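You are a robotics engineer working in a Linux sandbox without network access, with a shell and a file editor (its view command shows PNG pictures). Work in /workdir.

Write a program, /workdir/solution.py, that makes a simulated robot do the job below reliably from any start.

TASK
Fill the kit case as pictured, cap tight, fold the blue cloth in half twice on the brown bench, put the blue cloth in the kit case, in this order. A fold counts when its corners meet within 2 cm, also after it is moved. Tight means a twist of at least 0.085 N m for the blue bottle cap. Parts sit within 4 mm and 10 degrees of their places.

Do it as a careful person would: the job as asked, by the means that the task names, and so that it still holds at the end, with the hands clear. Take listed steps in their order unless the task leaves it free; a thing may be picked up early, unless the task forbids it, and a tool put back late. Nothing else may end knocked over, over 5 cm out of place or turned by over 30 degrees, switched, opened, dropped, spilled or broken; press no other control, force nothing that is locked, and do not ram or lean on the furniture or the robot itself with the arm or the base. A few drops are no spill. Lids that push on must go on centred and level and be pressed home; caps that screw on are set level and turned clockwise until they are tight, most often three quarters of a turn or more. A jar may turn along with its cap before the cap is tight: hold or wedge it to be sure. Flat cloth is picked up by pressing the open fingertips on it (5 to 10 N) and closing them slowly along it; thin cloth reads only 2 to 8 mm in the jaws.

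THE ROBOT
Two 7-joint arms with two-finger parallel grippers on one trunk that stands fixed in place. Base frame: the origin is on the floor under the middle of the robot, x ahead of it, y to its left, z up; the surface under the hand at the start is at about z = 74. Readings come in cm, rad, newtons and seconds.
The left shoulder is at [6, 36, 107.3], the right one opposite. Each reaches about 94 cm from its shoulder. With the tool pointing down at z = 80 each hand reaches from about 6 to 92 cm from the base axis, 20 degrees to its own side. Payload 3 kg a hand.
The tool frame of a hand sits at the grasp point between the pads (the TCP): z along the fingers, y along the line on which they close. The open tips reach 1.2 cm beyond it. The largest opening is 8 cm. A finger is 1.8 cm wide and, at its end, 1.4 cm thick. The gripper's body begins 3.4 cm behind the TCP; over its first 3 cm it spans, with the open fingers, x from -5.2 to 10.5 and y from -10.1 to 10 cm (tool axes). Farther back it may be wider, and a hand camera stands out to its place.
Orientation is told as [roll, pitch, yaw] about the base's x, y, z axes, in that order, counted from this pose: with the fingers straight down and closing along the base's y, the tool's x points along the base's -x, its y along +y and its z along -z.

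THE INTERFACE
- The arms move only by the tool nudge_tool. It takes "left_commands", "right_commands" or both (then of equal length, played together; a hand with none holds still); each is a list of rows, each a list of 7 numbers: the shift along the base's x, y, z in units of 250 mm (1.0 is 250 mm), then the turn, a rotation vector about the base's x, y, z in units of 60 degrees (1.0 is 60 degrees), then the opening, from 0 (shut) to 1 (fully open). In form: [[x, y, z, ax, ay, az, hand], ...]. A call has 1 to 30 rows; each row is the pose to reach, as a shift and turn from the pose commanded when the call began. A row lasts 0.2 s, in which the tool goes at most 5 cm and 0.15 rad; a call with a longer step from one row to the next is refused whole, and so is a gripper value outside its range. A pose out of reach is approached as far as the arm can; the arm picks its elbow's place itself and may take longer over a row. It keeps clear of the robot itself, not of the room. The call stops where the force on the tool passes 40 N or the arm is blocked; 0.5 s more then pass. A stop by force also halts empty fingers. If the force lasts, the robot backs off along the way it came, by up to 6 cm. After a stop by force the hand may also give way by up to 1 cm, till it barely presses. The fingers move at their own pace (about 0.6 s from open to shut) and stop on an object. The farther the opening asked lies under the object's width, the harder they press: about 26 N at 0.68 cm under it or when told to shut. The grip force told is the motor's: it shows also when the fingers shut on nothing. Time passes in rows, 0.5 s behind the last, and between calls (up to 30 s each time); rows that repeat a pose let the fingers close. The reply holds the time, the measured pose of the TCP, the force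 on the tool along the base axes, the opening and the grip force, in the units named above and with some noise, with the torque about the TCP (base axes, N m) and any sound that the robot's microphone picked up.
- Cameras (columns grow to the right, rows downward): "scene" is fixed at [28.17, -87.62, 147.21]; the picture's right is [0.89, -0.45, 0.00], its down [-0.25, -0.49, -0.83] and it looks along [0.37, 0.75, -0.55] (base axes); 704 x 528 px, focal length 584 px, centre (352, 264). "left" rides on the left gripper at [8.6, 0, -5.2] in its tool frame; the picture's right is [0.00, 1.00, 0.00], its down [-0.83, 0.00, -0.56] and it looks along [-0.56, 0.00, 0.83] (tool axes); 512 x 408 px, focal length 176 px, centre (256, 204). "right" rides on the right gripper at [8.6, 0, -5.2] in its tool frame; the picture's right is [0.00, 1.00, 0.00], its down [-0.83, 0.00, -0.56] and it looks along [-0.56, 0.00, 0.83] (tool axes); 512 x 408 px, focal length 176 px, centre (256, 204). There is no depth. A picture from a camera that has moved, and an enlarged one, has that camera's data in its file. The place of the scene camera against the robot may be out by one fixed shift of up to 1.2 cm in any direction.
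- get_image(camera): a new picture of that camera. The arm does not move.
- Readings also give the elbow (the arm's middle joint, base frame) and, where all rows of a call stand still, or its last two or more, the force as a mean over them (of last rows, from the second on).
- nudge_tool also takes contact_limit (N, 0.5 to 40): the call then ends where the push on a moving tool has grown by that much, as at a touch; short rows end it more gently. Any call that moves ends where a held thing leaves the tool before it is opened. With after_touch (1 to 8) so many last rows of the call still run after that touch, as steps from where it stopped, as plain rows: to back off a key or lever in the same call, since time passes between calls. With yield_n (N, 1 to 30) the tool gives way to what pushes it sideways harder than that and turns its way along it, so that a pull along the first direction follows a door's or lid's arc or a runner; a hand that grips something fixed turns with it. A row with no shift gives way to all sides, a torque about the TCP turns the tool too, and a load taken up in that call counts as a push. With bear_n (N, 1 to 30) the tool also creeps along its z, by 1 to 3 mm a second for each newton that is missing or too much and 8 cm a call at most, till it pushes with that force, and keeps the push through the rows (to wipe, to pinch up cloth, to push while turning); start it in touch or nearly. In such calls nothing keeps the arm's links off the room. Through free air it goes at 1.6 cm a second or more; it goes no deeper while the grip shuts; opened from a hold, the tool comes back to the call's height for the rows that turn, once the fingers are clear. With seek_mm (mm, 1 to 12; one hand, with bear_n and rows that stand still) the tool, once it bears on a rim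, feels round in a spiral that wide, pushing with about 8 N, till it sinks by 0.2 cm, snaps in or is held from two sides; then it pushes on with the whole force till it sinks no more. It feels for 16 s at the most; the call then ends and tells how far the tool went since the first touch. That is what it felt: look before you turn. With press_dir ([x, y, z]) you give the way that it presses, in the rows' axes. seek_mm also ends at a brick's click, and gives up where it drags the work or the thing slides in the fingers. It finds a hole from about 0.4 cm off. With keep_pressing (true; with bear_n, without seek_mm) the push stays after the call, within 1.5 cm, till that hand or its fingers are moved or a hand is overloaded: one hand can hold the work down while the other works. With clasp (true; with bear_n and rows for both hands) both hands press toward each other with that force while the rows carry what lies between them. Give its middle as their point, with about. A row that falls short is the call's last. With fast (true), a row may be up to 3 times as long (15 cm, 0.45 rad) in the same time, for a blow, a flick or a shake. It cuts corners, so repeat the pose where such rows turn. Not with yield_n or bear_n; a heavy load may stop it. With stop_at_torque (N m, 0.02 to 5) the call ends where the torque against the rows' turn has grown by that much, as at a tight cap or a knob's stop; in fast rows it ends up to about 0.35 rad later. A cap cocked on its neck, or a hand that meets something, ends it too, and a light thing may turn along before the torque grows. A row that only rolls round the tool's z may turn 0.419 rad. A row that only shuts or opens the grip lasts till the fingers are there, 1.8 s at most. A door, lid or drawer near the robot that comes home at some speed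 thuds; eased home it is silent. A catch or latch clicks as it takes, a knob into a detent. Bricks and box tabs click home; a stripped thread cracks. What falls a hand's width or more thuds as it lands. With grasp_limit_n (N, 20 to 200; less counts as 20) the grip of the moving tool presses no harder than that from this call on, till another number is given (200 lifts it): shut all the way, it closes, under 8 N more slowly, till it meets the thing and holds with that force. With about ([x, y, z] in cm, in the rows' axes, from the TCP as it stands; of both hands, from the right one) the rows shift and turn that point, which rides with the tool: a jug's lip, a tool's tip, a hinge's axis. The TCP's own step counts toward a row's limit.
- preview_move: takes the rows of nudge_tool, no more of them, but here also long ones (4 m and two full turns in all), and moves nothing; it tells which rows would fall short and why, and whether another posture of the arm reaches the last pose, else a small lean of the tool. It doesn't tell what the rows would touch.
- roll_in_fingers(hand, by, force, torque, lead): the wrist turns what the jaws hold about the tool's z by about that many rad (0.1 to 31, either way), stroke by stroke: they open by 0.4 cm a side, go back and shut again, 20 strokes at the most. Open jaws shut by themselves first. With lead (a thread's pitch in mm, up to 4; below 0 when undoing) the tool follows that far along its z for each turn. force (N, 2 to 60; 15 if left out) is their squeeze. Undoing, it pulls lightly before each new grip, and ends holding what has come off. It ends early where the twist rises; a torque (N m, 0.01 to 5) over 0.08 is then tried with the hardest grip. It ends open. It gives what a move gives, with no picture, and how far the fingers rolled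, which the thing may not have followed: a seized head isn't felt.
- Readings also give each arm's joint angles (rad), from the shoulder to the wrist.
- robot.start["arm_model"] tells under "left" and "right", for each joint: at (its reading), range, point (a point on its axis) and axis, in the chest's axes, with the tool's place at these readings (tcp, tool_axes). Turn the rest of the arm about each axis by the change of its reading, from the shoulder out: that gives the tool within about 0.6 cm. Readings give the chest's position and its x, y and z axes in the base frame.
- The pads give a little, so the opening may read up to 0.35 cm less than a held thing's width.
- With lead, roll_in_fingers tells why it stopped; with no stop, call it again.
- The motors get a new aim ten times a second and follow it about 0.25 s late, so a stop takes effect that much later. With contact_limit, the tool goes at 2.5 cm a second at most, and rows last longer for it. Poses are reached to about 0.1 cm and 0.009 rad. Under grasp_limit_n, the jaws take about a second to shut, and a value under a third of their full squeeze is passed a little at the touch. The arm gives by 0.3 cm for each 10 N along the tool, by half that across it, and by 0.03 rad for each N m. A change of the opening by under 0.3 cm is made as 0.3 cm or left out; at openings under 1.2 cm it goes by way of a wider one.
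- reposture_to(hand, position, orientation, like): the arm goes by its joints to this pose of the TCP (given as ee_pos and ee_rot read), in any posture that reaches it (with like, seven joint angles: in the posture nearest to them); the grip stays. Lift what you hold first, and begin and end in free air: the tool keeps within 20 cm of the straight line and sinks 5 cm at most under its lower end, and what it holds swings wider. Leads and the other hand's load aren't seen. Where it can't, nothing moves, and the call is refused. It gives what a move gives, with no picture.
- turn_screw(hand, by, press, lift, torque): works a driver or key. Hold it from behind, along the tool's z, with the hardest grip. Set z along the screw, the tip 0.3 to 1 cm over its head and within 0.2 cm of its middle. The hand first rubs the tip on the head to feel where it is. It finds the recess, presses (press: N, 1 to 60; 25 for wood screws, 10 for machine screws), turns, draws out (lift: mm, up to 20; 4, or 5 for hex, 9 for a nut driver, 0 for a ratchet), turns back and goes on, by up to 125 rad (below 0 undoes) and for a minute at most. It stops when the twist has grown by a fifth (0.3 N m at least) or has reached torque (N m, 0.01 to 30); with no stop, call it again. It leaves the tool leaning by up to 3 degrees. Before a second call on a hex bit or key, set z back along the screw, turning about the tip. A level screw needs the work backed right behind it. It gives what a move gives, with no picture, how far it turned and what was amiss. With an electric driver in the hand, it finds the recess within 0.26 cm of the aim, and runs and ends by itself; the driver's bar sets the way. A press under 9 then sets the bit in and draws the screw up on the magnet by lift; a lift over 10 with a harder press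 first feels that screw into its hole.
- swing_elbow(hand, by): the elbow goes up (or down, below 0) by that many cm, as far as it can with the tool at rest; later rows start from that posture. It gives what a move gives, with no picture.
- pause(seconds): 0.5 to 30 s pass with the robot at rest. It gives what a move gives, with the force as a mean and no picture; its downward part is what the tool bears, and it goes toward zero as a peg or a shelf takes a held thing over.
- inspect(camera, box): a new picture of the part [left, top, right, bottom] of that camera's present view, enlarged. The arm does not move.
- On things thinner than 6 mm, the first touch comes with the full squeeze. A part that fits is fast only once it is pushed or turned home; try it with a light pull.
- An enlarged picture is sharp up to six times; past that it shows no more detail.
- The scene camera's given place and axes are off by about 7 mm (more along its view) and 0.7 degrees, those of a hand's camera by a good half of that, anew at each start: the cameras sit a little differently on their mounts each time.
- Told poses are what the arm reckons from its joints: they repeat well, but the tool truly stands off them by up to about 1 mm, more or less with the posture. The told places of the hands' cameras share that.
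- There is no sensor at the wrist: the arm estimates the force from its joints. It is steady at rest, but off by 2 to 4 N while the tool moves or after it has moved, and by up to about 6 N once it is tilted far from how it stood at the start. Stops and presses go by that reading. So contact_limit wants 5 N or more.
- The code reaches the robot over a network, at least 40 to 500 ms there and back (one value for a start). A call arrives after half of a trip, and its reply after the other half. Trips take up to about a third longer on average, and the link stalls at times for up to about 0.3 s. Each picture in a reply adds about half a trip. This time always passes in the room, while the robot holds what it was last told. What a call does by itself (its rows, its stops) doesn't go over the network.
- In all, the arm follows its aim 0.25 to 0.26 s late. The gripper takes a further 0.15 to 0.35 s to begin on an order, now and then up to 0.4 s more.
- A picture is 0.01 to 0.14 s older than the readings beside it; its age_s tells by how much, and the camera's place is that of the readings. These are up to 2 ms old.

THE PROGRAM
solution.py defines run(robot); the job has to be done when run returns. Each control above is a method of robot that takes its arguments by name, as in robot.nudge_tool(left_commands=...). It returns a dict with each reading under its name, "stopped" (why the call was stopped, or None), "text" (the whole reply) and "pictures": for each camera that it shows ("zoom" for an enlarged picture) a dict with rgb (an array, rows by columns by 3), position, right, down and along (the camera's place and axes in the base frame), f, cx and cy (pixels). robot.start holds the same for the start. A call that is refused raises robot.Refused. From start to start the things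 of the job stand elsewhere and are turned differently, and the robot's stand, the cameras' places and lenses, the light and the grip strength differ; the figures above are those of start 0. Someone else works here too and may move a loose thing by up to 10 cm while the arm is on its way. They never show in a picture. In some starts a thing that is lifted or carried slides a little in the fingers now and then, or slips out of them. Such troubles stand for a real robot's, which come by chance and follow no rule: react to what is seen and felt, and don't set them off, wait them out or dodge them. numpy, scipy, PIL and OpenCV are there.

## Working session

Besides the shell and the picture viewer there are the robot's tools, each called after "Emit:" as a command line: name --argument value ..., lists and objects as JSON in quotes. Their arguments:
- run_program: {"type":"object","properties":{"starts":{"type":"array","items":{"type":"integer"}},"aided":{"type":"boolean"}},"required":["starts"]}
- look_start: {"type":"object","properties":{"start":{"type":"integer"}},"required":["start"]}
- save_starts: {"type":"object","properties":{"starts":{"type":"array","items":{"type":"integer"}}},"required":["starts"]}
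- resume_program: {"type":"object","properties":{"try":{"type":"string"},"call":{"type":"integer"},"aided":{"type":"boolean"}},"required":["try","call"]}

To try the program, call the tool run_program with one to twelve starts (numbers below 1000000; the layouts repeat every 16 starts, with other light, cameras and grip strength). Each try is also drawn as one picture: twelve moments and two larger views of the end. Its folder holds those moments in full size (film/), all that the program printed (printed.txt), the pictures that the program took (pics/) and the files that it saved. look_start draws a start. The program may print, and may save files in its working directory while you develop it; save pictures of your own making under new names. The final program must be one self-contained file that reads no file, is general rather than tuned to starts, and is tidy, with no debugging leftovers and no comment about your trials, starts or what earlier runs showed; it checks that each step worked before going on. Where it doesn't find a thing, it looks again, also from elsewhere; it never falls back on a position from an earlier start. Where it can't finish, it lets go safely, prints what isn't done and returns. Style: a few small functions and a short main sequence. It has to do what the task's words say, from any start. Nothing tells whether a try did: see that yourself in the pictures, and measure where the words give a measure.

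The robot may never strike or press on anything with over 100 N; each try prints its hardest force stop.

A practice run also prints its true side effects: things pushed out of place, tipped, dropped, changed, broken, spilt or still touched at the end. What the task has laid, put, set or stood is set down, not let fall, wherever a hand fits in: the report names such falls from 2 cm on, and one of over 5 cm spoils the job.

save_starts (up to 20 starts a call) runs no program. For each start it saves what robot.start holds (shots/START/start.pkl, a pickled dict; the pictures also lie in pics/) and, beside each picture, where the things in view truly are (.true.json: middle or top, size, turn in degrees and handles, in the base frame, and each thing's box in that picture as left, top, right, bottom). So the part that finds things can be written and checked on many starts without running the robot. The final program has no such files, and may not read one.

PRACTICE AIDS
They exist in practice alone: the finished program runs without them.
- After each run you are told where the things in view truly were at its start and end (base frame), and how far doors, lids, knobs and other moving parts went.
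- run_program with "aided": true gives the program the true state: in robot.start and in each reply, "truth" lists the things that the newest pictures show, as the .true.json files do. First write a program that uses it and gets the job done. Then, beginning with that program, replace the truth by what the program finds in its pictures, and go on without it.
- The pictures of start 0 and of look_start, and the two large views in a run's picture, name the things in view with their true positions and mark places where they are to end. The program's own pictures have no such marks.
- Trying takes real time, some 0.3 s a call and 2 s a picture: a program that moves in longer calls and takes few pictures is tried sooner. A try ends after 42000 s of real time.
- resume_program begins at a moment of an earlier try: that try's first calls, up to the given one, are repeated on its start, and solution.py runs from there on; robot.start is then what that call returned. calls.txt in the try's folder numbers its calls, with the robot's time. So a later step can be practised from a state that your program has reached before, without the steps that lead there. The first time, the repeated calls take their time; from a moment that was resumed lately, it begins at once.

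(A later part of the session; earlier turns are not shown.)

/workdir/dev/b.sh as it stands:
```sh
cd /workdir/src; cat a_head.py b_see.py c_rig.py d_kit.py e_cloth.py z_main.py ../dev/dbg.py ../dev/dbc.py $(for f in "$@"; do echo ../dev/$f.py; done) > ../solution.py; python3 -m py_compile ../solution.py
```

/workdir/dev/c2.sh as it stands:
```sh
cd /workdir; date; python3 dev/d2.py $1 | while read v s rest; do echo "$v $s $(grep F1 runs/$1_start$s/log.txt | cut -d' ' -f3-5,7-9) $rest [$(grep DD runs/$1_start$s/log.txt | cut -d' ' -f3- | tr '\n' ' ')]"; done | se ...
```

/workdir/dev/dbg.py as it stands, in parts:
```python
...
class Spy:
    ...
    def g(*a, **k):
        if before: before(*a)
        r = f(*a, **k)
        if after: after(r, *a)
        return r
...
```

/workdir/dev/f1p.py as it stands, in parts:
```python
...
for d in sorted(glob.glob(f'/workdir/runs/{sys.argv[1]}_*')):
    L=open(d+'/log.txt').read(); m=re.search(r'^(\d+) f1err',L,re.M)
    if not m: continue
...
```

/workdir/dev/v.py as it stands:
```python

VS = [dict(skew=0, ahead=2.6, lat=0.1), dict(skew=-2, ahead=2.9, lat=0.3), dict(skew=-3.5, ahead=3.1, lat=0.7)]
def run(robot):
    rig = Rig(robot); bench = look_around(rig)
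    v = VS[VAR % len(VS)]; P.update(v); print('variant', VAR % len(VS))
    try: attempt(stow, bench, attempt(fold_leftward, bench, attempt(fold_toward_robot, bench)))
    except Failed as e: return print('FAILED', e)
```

Emit:
run_program --starts '[0,4,10,12,17,20,26,29,32,33,44,45]' --aided true

```text
start 0: the program ran to its end; ended at 306 s after 137 calls; force stops 0; side effects: none; picture: runs/185_start0/film.png
truly, at the start (base frame, cm): silver dip bottle middle [71.6, 45.4, 77.6], turned 162.0 degrees; red polish pot middle [42.6, 40.7, 76.1], turned 57.0 degrees; round brush middle [70.7, 36.8, 79.2], turned 89.0 degrees; blue bottle cap middle [42.3, 31.1, 74.8], turned 29.0 degrees; white pot lid middle [52.6, 33.1, 74.5], turned 79.0 degrees; blue cloth middle [51.8, 6.5, 74.0], its own corners [[35.5, 21.6, 74.1], [36.8, -8.7, 74.1], [67.1, -8.0, 74.1], [65.9, 22.2, 74.1]], 100% lying open; brown bench top [64.0, 8.0, 74.0], turned -90.0 degrees; kit case top [46.0, -22.0, 74.4], turned -90.0 degrees; brush block middle [70.7, 36.8, 75.2], turned -91.0 degrees; kit case middle [49.0, -22.0, 75.5], turned -90.0 degrees
truly, at the end (base frame, cm): silver dip bottle middle [71.6, 45.4, 77.6], turned 162.0 degrees; red polish pot middle [42.6, 40.7, 76.1], turned 57.0 degrees; round brush middle [70.7, 36.8, 79.2], turned 89.0 degrees; blue bottle cap middle [42.3, 31.1, 74.8], turned 29.0 degrees; white pot lid middle [52.6, 33.1, 74.5], turned 79.0 degrees; blue cloth middle [45.3, -23.6, 74.8], its own corners [[36.8, -17.4, 74.5], [37.3, -17.2, 75.4], [38.0, -17.5, 75.2], [38.1, -17.2, 74.5]], 26% lying open; brown bench top [64.0, 8.0, 74.0], turned -90.0 degrees; kit case top [46.0, -22.0, 74.4], turned -90.0 degrees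; kit case middle [49.0, -22.0, 75.5], turned -90.0 degrees; care kit leaflet middle [84.4, -3.9, 87.3], turned -85.0 degrees; brush block middle [70.7, 36.8, 75.2], turned -91.0 degrees

start 4: the program ran to its end; ended at 255 s after 118 calls; force stops 0; side effects: none; picture: runs/185_start4/film.png
truly, at the start (base frame, cm): silver dip bottle middle [42.5, 38.1, 77.6], turned -62.0 degrees; red polish pot middle [51.6, 26.2, 76.1], turned -141.0 degrees; round brush middle [58.8, 34.0, 79.2], turned 97.0 degrees; blue bottle cap middle [57.8, 27.0, 74.8], turned -94.0 degrees; white pot lid middle [41.2, 30.8, 74.5], turned 141.0 degrees; blue cloth middle [49.1, 2.2, 74.0], its own corners [[33.4, 17.9, 74.1], [33.5, -12.3, 74.1], [63.8, -12.9, 74.1], [63.8, 17.4, 74.1]], 100% lying open; brown bench top [64.0, 3.0, 74.0], turned -90.0 degrees; kit case top [46.0, -27.0, 74.4], turned -90.0 degrees; brush block middle [58.8, 34.0, 75.2], turned -83.0 degrees; kit case middle [49.0, -27.0, 75.5], turned -90.0 degrees; care kit leaflet middle [85.4, 14.3, 87.3], turned -95.0 degrees
truly, at the end (base frame, cm): silver dip bottle middle [42.5, 38.1, 77.6], turned -62.0 degrees; red polish pot middle [51.6, 26.2, 76.1], turned -141.0 degrees; round brush middle [58.8, 34.0, 79.2], turned 97.0 degrees; blue bottle cap middle [57.8, 27.0, 74.8], turned -94.0 degrees; white pot lid middle [41.2, 30.8, 74.5], turned 141.0 degrees; blue cloth middle [45.4, -28.2, 74.8], its own corners [[36.9, -21.7, 74.5], [37.9, -21.5, 75.4], [38.6, -21.6, 75.1], [38.4, -21.4, 74.5]], 26% lying open; brown bench top [64.0, 3.0, 74.0], turned -90.0 degrees; kit case top [46.0, -27.0, 74.4], turned -90.0 degrees; kit case middle [49.0, -27.0, 75.5], turned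 -90.0 degrees; brush block middle [58.8, 34.0, 75.2], turned -83.0 degrees

start 10: the program ran to its end; ended at 337 s after 140 calls; force stops 0; side effects: none; picture: runs/185_start10/film.png
truly, at the start (base frame, cm): silver dip bottle middle [39.0, 36.8, 77.6], turned -144.0 degrees; red polish pot middle [48.9, 32.5, 76.1], turned -74.0 degrees; round brush middle [51.5, 39.3, 79.2], turned 96.0 degrees; blue bottle cap middle [42.9, 53.5, 74.8], turned 52.0 degrees; white pot lid middle [35.7, 28.7, 74.5], turned -115.0 degrees; blue cloth middle [53.0, 6.7, 74.0], its own corners [[36.9, 22.0, 74.1], [37.7, -8.2, 74.1], [68.1, -8.0, 74.1], [67.3, 22.2, 74.1]], 100% lying open; brown bench top [64.0, 8.0, 74.0], turned -90.0 degrees; kit case top [46.0, -22.0, 74.4], turned -90.0 degrees; brush block middle [51.5, 39.3, 75.2], turned -84.0 degrees; kit case middle [49.0, -22.0, 75.5], turned -90.0 degrees
truly, at the end (base frame, cm): silver dip bottle middle [39.0, 36.8, 77.6], turned -144.0 degrees; red polish pot middle [48.9, 32.5, 76.1], turned -74.0 degrees; round brush middle [51.5, 39.3, 79.2], turned 96.0 degrees; blue bottle cap middle [42.9, 53.5, 74.8], turned 52.0 degrees; white pot lid middle [35.7, 28.7, 74.5], turned -115.0 degrees; blue cloth middle [45.5, -22.9, 74.8], its own corners [[37.9, -16.1, 74.5], [38.4, -14.8, 74.7], [38.7, -15.6, 75.1], [39.3, -16.1, 74.5]], 26% lying open; brown bench top [64.0, 8.0, 74.0], turned -90.0 degrees; kit case top [46.0, -22.0, 74.4], turned -90.0 degrees; kit case middle [49.0, -22.0, 75.5], turned -90.0 degrees; brush block middle [51.5, 39.3, 75.2], turned -84.0 degrees

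start 12: the program ran to its end; ended at 306 s after 124 calls; force stops 0; side effects: none; picture: runs/185_start12/film.png
truly, at the start (base frame, cm): silver dip bottle middle [64.6, 27.9, 77.6], turned -18.0 degrees; red polish pot middle [48.7, 21.5, 76.1], turned 161.0 degrees; round brush middle [70.7, 20.5, 79.2], turned 67.0 degrees; blue bottle cap middle [58.5, 32.6, 74.8], turned -101.0 degrees; white pot lid middle [44.9, 28.4, 74.5], turned -148.0 degrees; blue cloth middle [49.7, -7.0, 74.0], its own corners [[31.3, 5.4, 74.1], [37.2, -24.3, 74.1], [67.1, -18.9, 74.1], [61.2, 10.8, 74.1]], 100% lying open; brown bench top [64.0, -7.0, 74.0], turned -90.0 degrees; kit case top [46.0, -37.0, 74.4], turned -90.0 degrees; brush block middle [70.7, 20.5, 75.2], turned -113.0 degrees; care kit leaflet middle [84.4, -12.3, 87.3], turned -87.0 degrees; kit case middle [49.0, -37.0, 75.5], turned -90.0 degrees
truly, at the end (base frame, cm): silver dip bottle middle [64.6, 27.9, 77.6], turned -18.0 degrees; red polish pot middle [48.7, 21.5, 76.1], turned 161.0 degrees; round brush middle [70.7, 20.5, 79.2], turned 67.0 degrees; blue bottle cap middle [58.5, 32.6, 74.8], turned -101.0 degrees; white pot lid middle [44.9, 28.4, 74.5], turned -148.0 degrees; blue cloth middle [45.4, -38.7, 74.8], its own corners [[36.7, -32.4, 74.5], [37.6, -32.2, 75.5], [38.3, -32.4, 75.3], [38.2, -32.2, 74.5]], 26% lying open; brown bench top [64.0, -7.0, 74.0], turned -90.0 degrees; kit case top [46.0, -37.0, 74.4], turned -90.0 degrees; kit case middle [49.0, -37.0, 75.5], turned -90.0 degrees; care kit leaflet middle [84.4, -12.3, 87.3], turned -87.0 degrees

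start 17: the program ran to its end; ended at 308 s after 155 calls; force stops 0; side effects: none; picture: runs/185_start17/film.png
truly, at the start (base frame, cm): silver dip bottle middle [55.4, 30.1, 77.6], turned 78.0 degrees; red polish pot middle [65.5, 22.0, 76.1], turned 85.0 degrees; round brush middle [71.9, 18.4, 79.2], turned 70.0 degrees; blue bottle cap middle [52.2, 22.5, 74.8], turned 43.0 degrees; white pot lid middle [76.3, 31.2, 74.5], turned -166.0 degrees; blue cloth middle [60.6, -1.2, 74.0], its own corners [[44.3, 13.9, 74.1], [45.5, -16.3, 74.1], [75.9, -15.7, 74.1], [74.7, 14.5, 74.1]], 100% lying open; brown bench top [79.0, -2.0, 74.0], turned -90.0 degrees; kit case top [61.0, -32.0, 74.4], turned -90.0 degrees; kit case middle [64.0, -32.0, 75.5], turned -90.0 degrees; brush block middle [71.9, 18.4, 75.2], turned -110.0 degrees; care kit leaflet middle [99.2, -2.7, 87.3], turned -89.0 degrees
truly, at the end (base frame, cm): silver dip bottle middle [55.4, 30.1, 77.6], turned 78.0 degrees; red polish pot middle [65.5, 22.0, 76.1], turned 85.0 degrees; round brush middle [71.9, 18.4, 79.2], turned 70.0 degrees; blue bottle cap middle [52.2, 22.5, 74.8], turned 43.0 degrees; white pot lid middle [76.3, 31.2, 74.5], turned -166.0 degrees; blue cloth middle [60.2, -33.2, 74.8], its own corners [[52.3, -26.7, 74.5], [52.8, -25.4, 74.7], [53.4, -26.0, 75.1], [53.9, -26.7, 74.5]], 26% lying open; brown bench top [79.0, -2.0, 74.0], turned -90.0 degrees; kit case top [61.0, -32.0, 74.4], turned -90.0 degrees; kit case middle [64.0, -32.0, 75.5], turned -90.0 degrees

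start 20: the program ran to its end; ended at 262 s after 134 calls; force stops 0; side effects: none; picture: runs/185_start20/film.png
truly, at the start (base frame, cm): silver dip bottle middle [42.5, 38.1, 77.6], turned -62.0 degrees; red polish pot middle [51.6, 26.2, 76.1], turned -141.0 degrees; round brush middle [58.8, 34.0, 79.2], turned 97.0 degrees; blue bottle cap middle [57.8, 26.9, 74.8], turned -94.0 degrees; white pot lid middle [41.2, 30.7, 74.5], turned 141.0 degrees; blue cloth middle [49.1, 2.2, 74.0], its own corners [[33.4, 17.9, 74.1], [33.5, -12.4, 74.1], [63.8, -12.9, 74.1], [63.8, 17.4, 74.1]], 100% lying open; brown bench top [64.0, 3.0, 74.0], turned -90.0 degrees; kit case top [46.0, -27.0, 74.4], turned -90.0 degrees; brush block middle [58.8, 34.0, 75.2], turned -83.0 degrees; kit case middle [49.0, -27.0, 75.5], turned -90.0 degrees
truly, at the end (base frame, cm): silver dip bottle middle [42.5, 38.1, 77.6], turned -62.0 degrees; red polish pot middle [51.6, 26.2, 76.1], turned -141.0 degrees; round brush middle [58.8, 34.0, 79.2], turned 97.0 degrees; blue bottle cap middle [57.8, 26.9, 74.8], turned -94.0 degrees; white pot lid middle [41.2, 30.7, 74.5], turned 141.0 degrees; blue cloth middle [45.4, -28.2, 74.8], its own corners [[37.7, -21.3, 74.7], [38.0, -21.2, 75.3], [38.4, -21.7, 75.2], [38.7, -21.2, 74.5]], 26% lying open; brown bench top [64.0, 3.0, 74.0], turned -90.0 degrees; kit case top [46.0, -27.0, 74.4], turned -90.0 degrees; kit case middle [49.0, -27.0, 75.5], turned -90.0 degrees; brush block middle [58.8, 34.0, 75.2], turned -83.0 degrees

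start 26: the program ran to its end; ended at 336 s after 136 calls; force stops 0; side effects: none; picture: runs/185_start26/film.png
truly, at the start (base frame, cm): silver dip bottle middle [39.0, 36.7, 77.6], turned -144.0 degrees; red polish pot middle [48.9, 32.5, 76.1], turned -74.0 degrees; round brush middle [51.5, 39.3, 79.2], turned 96.0 degrees; blue bottle cap middle [42.9, 53.5, 74.8], turned 52.0 degrees; white pot lid middle [35.7, 28.6, 74.5], turned -115.0 degrees; blue cloth middle [53.0, 6.7, 74.0], its own corners [[36.9, 22.0, 74.1], [37.7, -8.2, 74.1], [68.1, -8.0, 74.1], [67.3, 22.2, 74.1]], 100% lying open; brown bench top [64.0, 8.0, 74.0], turned -90.0 degrees; kit case top [46.0, -22.0, 74.4], turned -90.0 degrees; care kit leaflet middle [82.1, 19.5, 87.3], turned -103.0 degrees; kit case middle [49.0, -22.0, 75.5], turned -90.0 degrees; brush block middle [51.5, 39.3, 75.2], turned -84.0 degrees
truly, at the end (base frame, cm): silver dip bottle middle [39.0, 36.7, 77.6], turned -144.0 degrees; red polish pot middle [48.9, 32.5, 76.1], turned -74.0 degrees; round brush middle [51.5, 39.3, 79.2], turned 96.0 degrees; blue bottle cap middle [42.9, 53.5, 74.8], turned 52.0 degrees; white pot lid middle [35.7, 28.6, 74.5], turned -115.0 degrees; blue cloth middle [45.5, -24.1, 74.8], its own corners [[37.0, -17.7, 74.5], [37.9, -17.5, 75.3], [38.7, -17.7, 75.2], [38.2, -17.5, 74.5]], 26% lying open; brown bench top [64.0, 8.0, 74.0], turned -90.0 degrees; kit case top [46.0, -22.0, 74.4], turned -90.0 degrees; kit case middle [49.0, -22.0, 75.5], turned -90.0 degrees; brush block middle [51.5, 39.3, 75.2], turned -84.0 degrees

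start 29: the program ran to its end; ended at 235 s after 114 calls; force stops 0; side effects: none; picture: runs/185_start29/film.png
truly, at the start (base frame, cm): silver dip bottle middle [49.0, 33.4, 77.6], turned 43.0 degrees; red polish pot middle [53.9, 23.8, 76.1], turned -135.0 degrees; round brush middle [63.9, 19.2, 79.2], turned 95.0 degrees; blue bottle cap middle [47.2, 21.2, 74.8], turned 39.0 degrees; white pot lid middle [64.5, 34.8, 74.5], turned 169.0 degrees; blue cloth middle [57.0, -3.2, 74.0], its own corners [[39.2, 10.2, 74.1], [43.6, -19.8, 74.1], [73.7, -16.0, 74.1], [69.4, 13.9, 74.1]], 100% lying open; brown bench top [69.0, -2.0, 74.0], turned -90.0 degrees; kit case top [51.0, -32.0, 74.4], turned -90.0 degrees; kit case middle [54.0, -32.0, 75.5], turned -90.0 degrees; brush block middle [63.9, 19.2, 75.2], turned -85.0 degrees; care kit leaflet middle [88.5, 1.6, 87.3], turned -79.0 degrees
truly, at the end (base frame, cm): silver dip bottle middle [49.0, 33.4, 77.6], turned 43.0 degrees; red polish pot middle [53.9, 23.8, 76.1], turned -135.0 degrees; round brush middle [63.9, 19.2, 79.2], turned 95.0 degrees; blue bottle cap middle [47.2, 21.2, 74.8], turned 39.0 degrees; white pot lid middle [64.5, 34.8, 74.5], turned 169.0 degrees; blue cloth middle [50.4, -32.9, 74.8], its own corners [[41.9, -26.5, 74.6], [42.4, -26.6, 75.5], [43.2, -26.8, 75.4], [43.2, -26.3, 74.6]], 26% lying open; brown bench top [69.0, -2.0, 74.0], turned -90.0 degrees; kit case top [51.0, -32.0, 74.4], turned -90.0 degrees; kit case middle [54.0, -32.0, 75.5], turned -90.0 degrees

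start 32: the program ran to its end; ended at 301 s after 132 calls; force stops 0; side effects: none; picture: runs/185_start32/film.png
truly, at the start (base frame, cm): silver dip bottle middle [71.6, 45.4, 77.6], turned 162.0 degrees; red polish pot middle [42.6, 40.7, 76.1], turned 57.0 degrees; round brush middle [70.7, 36.8, 79.2], turned 89.0 degrees; blue bottle cap middle [42.3, 31.1, 74.8], turned 29.0 degrees; white pot lid middle [52.6, 33.1, 74.5], turned 79.0 degrees; blue cloth middle [51.8, 6.5, 74.0], its own corners [[35.5, 21.6, 74.1], [36.8, -8.7, 74.1], [67.1, -8.0, 74.1], [65.9, 22.2, 74.1]], 100% lying open; brown bench top [64.0, 8.0, 74.0], turned -90.0 degrees; kit case top [46.0, -22.0, 74.4], turned -90.0 degrees; brush block middle [70.7, 36.8, 75.2], turned -91.0 degrees; kit case middle [49.0, -22.0, 75.5], turned -90.0 degrees
truly, at the end (base frame, cm): silver dip bottle middle [71.6, 45.4, 77.6], turned 162.0 degrees; red polish pot middle [42.6, 40.7, 76.1], turned 57.0 degrees; round brush middle [70.7, 36.8, 79.2], turned 89.0 degrees; blue bottle cap middle [42.3, 31.1, 74.8], turned 29.0 degrees; white pot lid middle [52.6, 33.1, 74.5], turned 79.0 degrees; blue cloth middle [45.4, -24.0, 74.8], its own corners [[36.8, -18.1, 74.7], [36.9, -18.0, 75.1], [36.9, -19.7, 75.3], [39.9, -16.5, 74.7]], 27% lying open; brown bench top [64.0, 8.0, 74.0], turned -90.0 degrees; kit case top [46.0, -22.0, 74.4], turned -90.0 degrees; kit case middle [49.0, -22.0, 75.5], turned -90.0 degrees; care kit leaflet middle [84.4, -3.9, 87.3], turned -85.0 degrees; brush block middle [70.7, 36.8, 75.2], turned -91.0 degrees

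start 33: the program ran to its end; ended at 316 s after 153 calls; force stops 0; side effects: none; picture: runs/185_start33/film.png
truly, at the start (base frame, cm): silver dip bottle middle [55.4, 30.1, 77.6], turned 78.0 degrees; red polish pot middle [65.5, 22.0, 76.1], turned 85.0 degrees; round brush middle [71.9, 18.4, 79.2], turned 70.0 degrees; blue bottle cap middle [52.2, 22.5, 74.8], turned 43.0 degrees; white pot lid middle [76.3, 31.2, 74.5], turned -166.0 degrees; blue cloth middle [60.6, -1.2, 74.0], its own corners [[44.3, 13.9, 74.1], [45.5, -16.3, 74.1], [75.9, -15.7, 74.1], [74.7, 14.5, 74.1]], 100% lying open; brown bench top [79.0, -2.0, 74.0], turned -90.0 degrees; kit case top [61.0, -32.0, 74.4], turned -90.0 degrees; brush block middle [71.9, 18.4, 75.2], turned -110.0 degrees; kit case middle [64.0, -32.0, 75.5], turned -90.0 degrees
truly, at the end (base frame, cm): silver dip bottle middle [55.4, 30.1, 77.6], turned 78.0 degrees; red polish pot middle [65.5, 22.0, 76.1], turned 85.0 degrees; round brush middle [71.9, 18.4, 79.2], turned 70.0 degrees; blue bottle cap middle [52.2, 22.5, 74.8], turned 43.0 degrees; white pot lid middle [76.3, 31.2, 74.5], turned -166.0 degrees; blue cloth middle [60.3, -34.1, 74.8], its own corners [[51.9, -27.2, 74.5], [53.1, -27.1, 75.4], [53.7, -27.5, 75.3], [53.0, -27.3, 74.5]], 26% lying open; brown bench top [79.0, -2.0, 74.0], turned -90.0 degrees; kit case top [61.0, -32.0, 74.4], turned -90.0 degrees; kit case middle [64.0, -32.0, 75.5], turned -90.0 degrees

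start 44: the program ran to its end; ended at 264 s after 127 calls; force stops 0; side effects: none; picture: runs/185_start44/film.png
truly, at the start (base frame, cm): silver dip bottle middle [64.6, 27.8, 77.6], turned -18.0 degrees; red polish pot middle [48.7, 21.5, 76.1], turned 161.0 degrees; round brush middle [70.7, 20.5, 79.2], turned 67.0 degrees; blue bottle cap middle [58.5, 32.6, 74.8], turned -101.0 degrees; white pot lid middle [44.9, 28.4, 74.5], turned -148.0 degrees; blue cloth middle [49.7, -7.0, 74.0], its own corners [[31.3, 5.4, 74.1], [37.2, -24.3, 74.1], [67.1, -18.9, 74.1], [61.2, 10.8, 74.1]], 100% lying open; brown bench top [64.0, -7.0, 74.0], turned -90.0 degrees; kit case top [46.0, -37.0, 74.4], turned -90.0 degrees; brush block middle [70.7, 20.5, 75.2], turned -113.0 degrees; kit case middle [49.0, -37.0, 75.5], turned -90.0 degrees; care kit leaflet middle [84.4, -12.4, 87.3], turned -87.0 degrees
truly, at the end (base frame, cm): silver dip bottle middle [64.6, 27.8, 77.6], turned -18.0 degrees; red polish pot middle [48.7, 21.5, 76.1], turned 161.0 degrees; round brush middle [70.7, 20.5, 79.2], turned 67.0 degrees; blue bottle cap middle [58.5, 32.6, 74.8], turned -101.0 degrees; white pot lid middle [44.9, 28.4, 74.5], turned -148.0 degrees; blue cloth middle [45.5, -38.6, 74.8], its own corners [[37.2, -31.9, 74.6], [38.1, -31.9, 75.2], [38.5, -32.1, 75.2], [38.1, -32.0, 74.5]], 26% lying open; brown bench top [64.0, -7.0, 74.0], turned -90.0 degrees; kit case top [46.0, -37.0, 74.4], turned -90.0 degrees; kit case middle [49.0, -37.0, 75.5], turned -90.0 degrees; care kit leaflet middle [84.4, -12.4, 87.3], turned -87.0 degrees

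start 45: the program ran to its end; ended at 283 s after 127 calls; force stops 0; side effects: none; picture: runs/185_start45/film.png
truly, at the start (base frame, cm): silver dip bottle middle [49.0, 33.4, 77.6], turned 43.0 degrees; red polish pot middle [53.9, 23.8, 76.1], turned -135.0 degrees; round brush middle [63.9, 19.2, 79.2], turned 95.0 degrees; blue bottle cap middle [47.2, 21.2, 74.8], turned 39.0 degrees; white pot lid middle [64.5, 34.8, 74.5], turned 169.0 degrees; blue cloth middle [57.0, -3.2, 74.0], its own corners [[39.2, 10.2, 74.1], [43.6, -19.8, 74.1], [73.7, -16.0, 74.1], [69.4, 13.9, 74.1]], 100% lying open; brown bench top [69.0, -2.0, 74.0], turned -90.0 degrees; kit case top [51.0, -32.0, 74.4], turned -90.0 degrees; brush block middle [63.9, 19.2, 75.2], turned -85.0 degrees; kit case middle [54.0, -32.0, 75.5], turned -90.0 degrees; care kit leaflet middle [88.5, 1.6, 87.3], turned -79.0 degrees
truly, at the end (base frame, cm): silver dip bottle middle [49.0, 33.4, 77.6], turned 43.0 degrees; red polish pot middle [53.9, 23.8, 76.1], turned -135.0 degrees; round brush middle [63.9, 19.2, 79.2], turned 95.0 degrees; blue bottle cap middle [47.2, 21.2, 74.8], turned 39.0 degrees; white pot lid middle [64.5, 34.8, 74.5], turned 169.0 degrees; blue cloth middle [50.7, -32.6, 74.8], its own corners [[42.9, -25.6, 74.6], [43.4, -25.6, 75.2], [43.7, -25.8, 75.2], [43.9, -25.5, 74.5]], 26% lying open; brown bench top [69.0, -2.0, 74.0], turned -90.0 degrees; kit case top [51.0, -32.0, 74.4], turned -90.0 degrees; kit case middle [54.0, -32.0, 75.5], turned -90.0 degrees
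```

```bash
cd /workdir; sh dev/c2.sh 185; cat dev/pp.py
```

```text
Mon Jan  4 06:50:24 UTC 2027
0 0 L -17 -6 R -3 3 B -19 -22 -16|-3 -1 -9 =2.4 C -13 -9 -5|-4 -3 -17 =1.9 t1.6/.12=.5 t0.6/.25=.55 s1.6 .8 .6 .5 > -12 -7 -1|-3 -1 -7 =1.4 > -13 -8 -2|-3 -1 -5 =1.3 > -13 -7 -1|-2 0 -4 =1.4 > -13 -8 -1|-2 0 -3 =1.4 [87 85 88 79>103 101 104 88 ]
0 10 L -17 -6 R -2 2 B -19 -22 -16|-4 7 -3 =2.4 C -14 -10 -8|-1 14 0 =1.7 t1.6/.15=.32 t0.3/.26=.4 s1.4 1.2 1.1 .8 > -14 -9 -8|0 15 2 =1.8 > -14 -10 -9|0 13 2 =1.7 > -13 -9 -7|0 13 4 =1.6 > -14 -9 -6|0 13 5 =1.6 [84 81 92 82>92 90 101 87 ]
0 12 L -19 -3 R -4 3 B -20 -21 -14|0 4 -5 =2.2 C -16 -8 -7|-1 0 -16 =1.9 t1.5/.11=.34 t0.8/.26=.47 s1.7 .7 .7 .5 > -15 -7 -1|-2 -1 -5 =1.6 > -15 -6 -1|-2 0 -5 =1.6 > -15 -6 1|-2 0 -2 =1.8 [85 85 89 80>98 97 102 87 ]
0 4 L -12 -3 R -7 7 B -17 -16 -6|1 0 -4 =1.8 C -15 -6 0|-3 -3 -14 =2.0 t1.5/.11=.44 t0.6/.31=.52 s1.3 .3 > -15 -5 2|-3 -1 -2 =1.8 [87 89 88 83>98 99 98 90 ]
1 17 L -18 -6 R 0 0 B -19 -24 -21|-5 5 -6 =2.5 C -16 -12 -8|-1 13 -2 =1.8 t1.6/.10=.38 t1.0/.27=.45 s1.4 .8 .8 .6 > -16 -12 -7|-1 13 6 =1.8 > -16 -11 -6|-1 13 6 =1.7 > -15 -11 -5|-1 13 7 =1.7 > -16 -11 -5|0 13 7 =1.7 [84 82 91 80>90 87 97 86 ]
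1 20 L -14 -3 R 0 4 B -15 -18 -14|-2 3 -5 =2.0 C -9 -6 -2|-1 -1 -13 =1.5 t1.4/.08=.34 t0.5/.28=.55 s1.3 1.1 1.0 .6 > -9 -7 -8|-2 -1 -11 =1.5 > -9 -7 -7|-2 0 -9 =1.3 > -9 -7 -3|-2 -1 -5 =1.1 > -10 -7 -3|-1 0 -5 =1.1 [85 82 87 79>101 99 103 91 ]
1 26 L -10 -3 R -4 4 B -14 -11 -5|1 6 -2 =1.4 C -13 -3 -3|-2 -1 -18 =2.0 t1.4/.16=.38 t0.7/.26=.41 s1.8 .6 .6 .4 > -13 -3 3|-2 0 -5 =1.8 > -12 -3 3|-1 0 -4 =1.7 > -12 -3 5|-2 0 -2 =1.8 [84 85 91 82>99 100 105 89 ]
1 29 L -12 -3 R -4 6 B -16 -16 -10|-1 -2 -8 =1.8 C -14 -9 -3|-2 -4 -16 =2.0 t1.4/.15=.44 t1.0/.23=.55 s1.5 .5 > -13 -8 0|-2 -3 -5 =1.6 [87 86 85 79>104 104 103 91 ]
2 32 L -2 1 R -8 14 B -5 0 9|5 1 -4 =1.7 C -32 -31 -28|-17 -17 -33 =4.3 t1.8/.15=.87 u0.3 t0.7/.20=.46 s2.6 2.1 2.0 2.1 > -32 -31 -29|-17 -16 -27 =4.0 > -32 -31 -29|-17 -16 -27 =4.0 > -31 -30 -28|-16 -15 -29 =4.1 > -31 -30 -30|-16 -15 -32 =4.4 [86 90 87 83>95 99 96 71 ]
2 33 L -5 1 R -7 10 B -9 -5 1|8 5 -1 =1.5 C -12 -1 0|-1 -1 -15 =1.9 t1.5/.16=.44 t0.5/.24=.39 s1.5 .7 .7 .5 > -11 0 4|1 2 -5 =1.8 > -11 1 5|1 2 -4 =1.9 > -11 1 7|1 2 -2 =2.0 > -11 1 7|1 2 -2 =2.0 [86 94 91 85>97 105 102 89 ]
2 44 L -9 1 R -3 8 B -11 -12 -6|3 -2 -7 =1.5 C -9 -1 2|0 -1 -13 =1.8 t1.4/.15=.51 t0.4/.23=.39 s1.4 .8 .7 .4 > -9 -1 1|1 0 -6 =1.4 > -9 -1 2|1 0 -6 =1.4 > -9 0 4|1 1 -1 =1.4 [88 91 86 81>103 106 102 90 ]
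2 45 L -6 1 R 0 7 B -9 -10 -5|2 3 -3 =1.4 C -9 -5 -5|-3 -4 -18 =2.0 t1.4/.10=.35 t0.5/.22=.67 s1.6 .6 .6 .3 > -10 -6 -5|-1 -1 -5 =1.0 > -10 -6 -4|-1 -1 -5 =1.0 > -10 -5 -2|-1 -1 -3 =1.0 [84 87 87 81>98 101 102 89 ]
.24.24 .22.21 .23.23 .23.23 .21.23 .23.23 .22.22 .19.23 .23.23 .18.22 .23.23 .22.22 import sys,glob,cv2,numpy as np
W=int(sys.argv[1]); cols=1600//W; ims=[]
for a in sys.argv[2:]:
    r,k=a.split(':')
    d=glob.glob(f'/workdir/runs/{r.replace("_","_start")}')[0]
    for i in k.split(','):
        if i[0]=='f': f=sorted(glob.glob(d+'/film/*.png')+glob.glob(d+'/film/*.jpg'))[int(i[1:])]
        else:
            calls=[l.split() for l in open(d+'/calls.txt')]; n=sum(1 for c in calls if int(c[0])<=int(i) and c[-1] in('inspect','get_image'))
            f=[f for f in sorted(glob.glob(d+'/pics/*.png'),key=lambda f:int(f.split('/')[-1].split('_')[0])) if '/000_' not in f][n-1]
        im=cv2.resize(cv2.imread(f),(W,W*4//5),interpolation=cv2.INTER_AREA); cv2.putText(im,r+':'+i,(3,14),0,.5,(0,255,255),1); ims.append(im)
cols=min(cols,len(ims))
while len(ims)%cols: ims.append(ims[0]*0)
cv2.imwrite('/workdir/tmp/a.png',np.vstack([np.hstack(ims[i:i+cols]) for i in range(0,len(ims),cols)]))
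```

```bash
cd /workdir; cat > dev/lastp.py <<'E'
import sys,glob,cv2,numpy as np,re
W=int(sys.argv[1]); rows=[]
for a in sys.argv[2:]:
    d=f'/workdir/runs/{a.replace("_","_start")}'
    n=len(re.findall(r' case ',open(d+'/log.txt').read())) if glob.glob(d+'/log.txt') else 5
    fs=[f for f in sorted(glob.glob(d+'/pics/*.png'),key=lambda f:int(f.split('/')[-1].split('_')[0])) if '/000_' not in f][-n:][:5]
    ims=[]
    for f in fs:
        im=cv2.imread(f); h,w=im.shape[:2]; im=im[int(.15*h):int(.85*h),int(.2*w):int(.8*w)]
        im=cv2.resize(im,(W,int(W*.93)),interpolation=cv2.INTER_AREA).astype(float); g=im[...,0]; m=np.median(g[W//3:W//2,W//3:2*W//3])
        im=np.uint8(np.clip((im/m-.3)*240,0,255)); cv2.putText(im,a,(3,14),0,.5,(0,255,255),1); ims.append(im)
    while len(ims)<5: ims.append(ims[0]*0)
    rows.append(np.hstack(ims))
cv2.imwrite('/workdir/tmp/a.png',np.vstack(rows))
E
python3 dev/lastp.py 300 184_328 183_8 183_6 184_325
```

```text
(no output)
```

View /workdir/tmp/a.png

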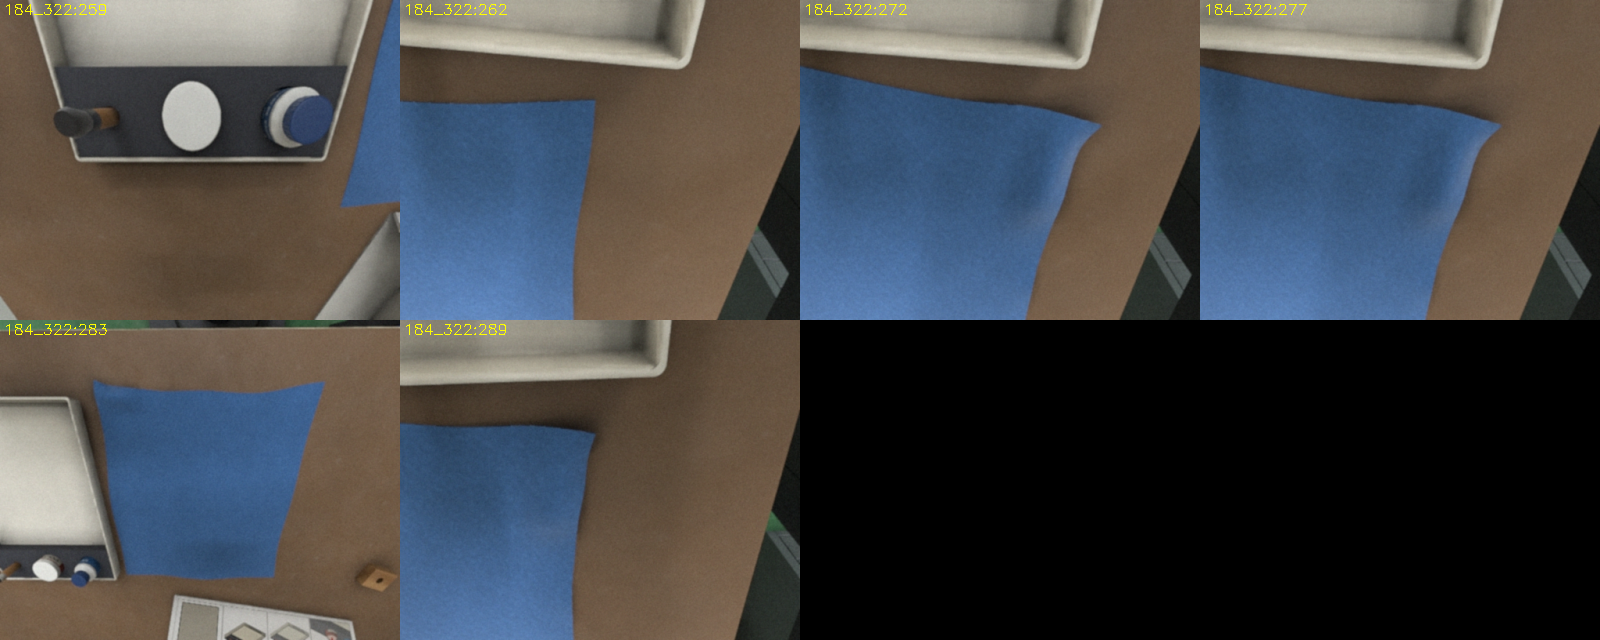

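```bash
cd /workdir; ls runs | tail -2; grep -n "^P = " src/e_cloth.py; grep -E "pinched|bench|DD" runs/185_start32/log.txt runs/184_start328/log.txt | cut -c1-200; sed -n 255,275p runs/184_start322/calls.txt; python3 dev/pp.py 400 184_322:259,262,272,277,283,289
```

```text
185_start44
185_start45
11:P = dict(lat=0, skew=-6, ahead=3.65, rel=(2.2, 23), more=0.8, s3=5.6, out=1.75, out2=0.6, side=0.2, t3=-0.5, asides=(4, 3.2, 4.6, 3.6), blind=0, ease=0.06, slant=5)
runs/185_start32/log.txt:228 DD 86 90 87 83>95 99 96 71
runs/185_start32/log.txt:228 pinched x -0.6 -0.1 -0.5  y  0.5  0.2 -2.3  z 0.0 1.0 1.3 top 4.0 None SP 3.1
runs/184_start328/log.txt:595 DD 87 85 89 80>102 101 105 89
runs/184_start328/log.txt:595 pinched x -1.3 -1.1 -1.3  y  0.0  0.4 -1.2  z 0.0 1.1 1.0 top 3.7 None SP 2.0
255 466.9 s nudge_tool
256 470.3 s nudge_tool
257 470.5 s inspect
258 474.0 s nudge_tool
259 478.7 s nudge_tool
260 479.0 s inspect
261 482.8 s nudge_tool
262 483.1 s inspect
263 484.6 s nudge_tool
264 487.1 s nudge_tool
265 489.6 s nudge_tool
266 493.2 s nudge_tool
267 494.5 s nudge_tool
268 496.1 s nudge_tool
269 498.0 s nudge_tool
270 501.2 s nudge_tool
271 502.8 s nudge_tool
272 503.0 s inspect
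273 504.5 s nudge_tool
274 505.6 s nudge_tool
275 509.6 s nudge_tool
```

View /workdir/tmp/a.png

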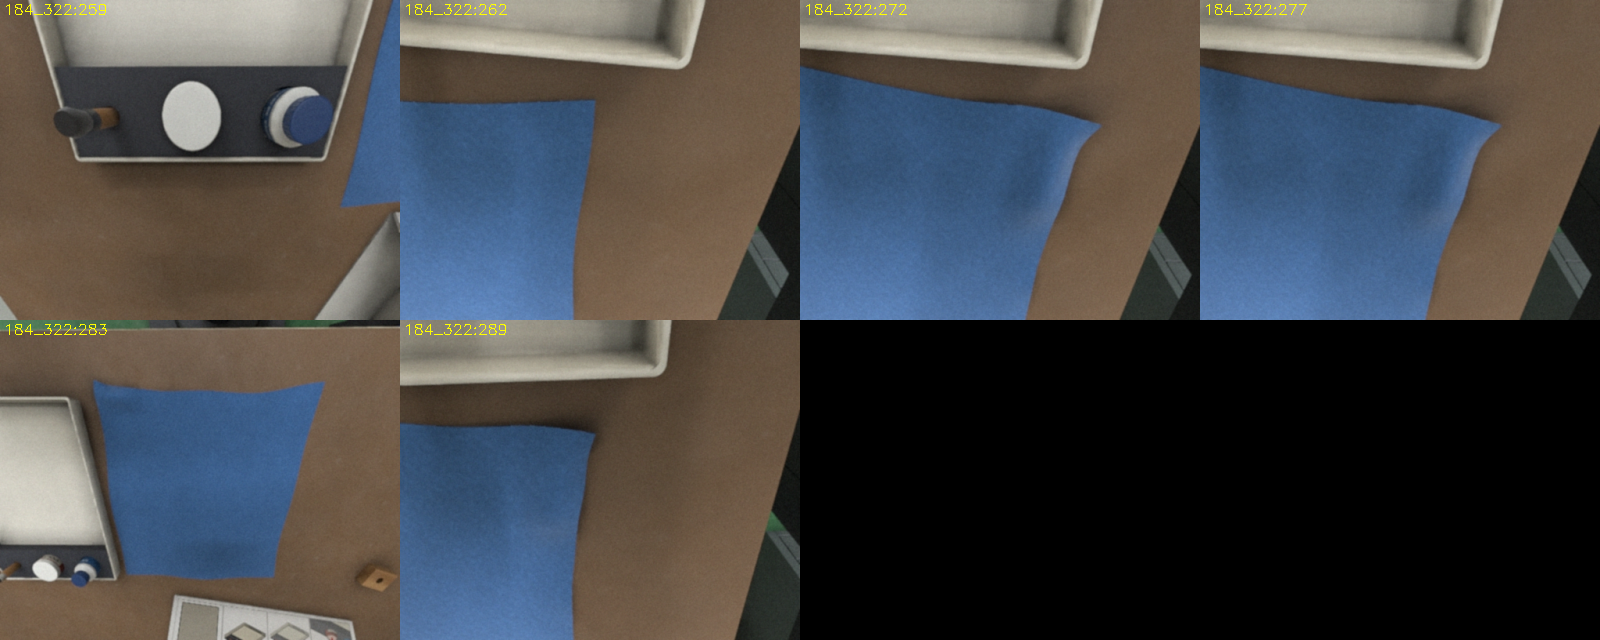

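```bash
cd /workdir; sed -i 's/^P = dict(.*/P = dict(lat=0.25, skew=-4, ahead=3.8, rel=(2.2, 23), more=0.8, s3=5.6, out=1.75, out2=0.6, side=0.2, t3=-0.5, asides=(4, 3.2, 4.6, 3.6), blind=0, ease=0.06, slant=5)/' src/e_cloth.py; sed -i 's/^VS = .*/VS = [{}, dict(side=0.5), dict(side=0.5, ahead=4.2)]/' dev/v.py; sh dev/b.sh u v full; grep -n "^P = \|^VS" solution.py
```

```text
933:P = dict(lat=0.25, skew=-4, ahead=3.8, rel=(2.2, 23), more=0.8, s3=5.6, out=1.75, out2=0.6, side=0.2, t3=-0.5, asides=(4, 3.2, 4.6, 3.6), blind=0, ease=0.06, slant=5)
1325:VS = [{}, dict(side=0.5), dict(side=0.5, ahead=4.2)]
```

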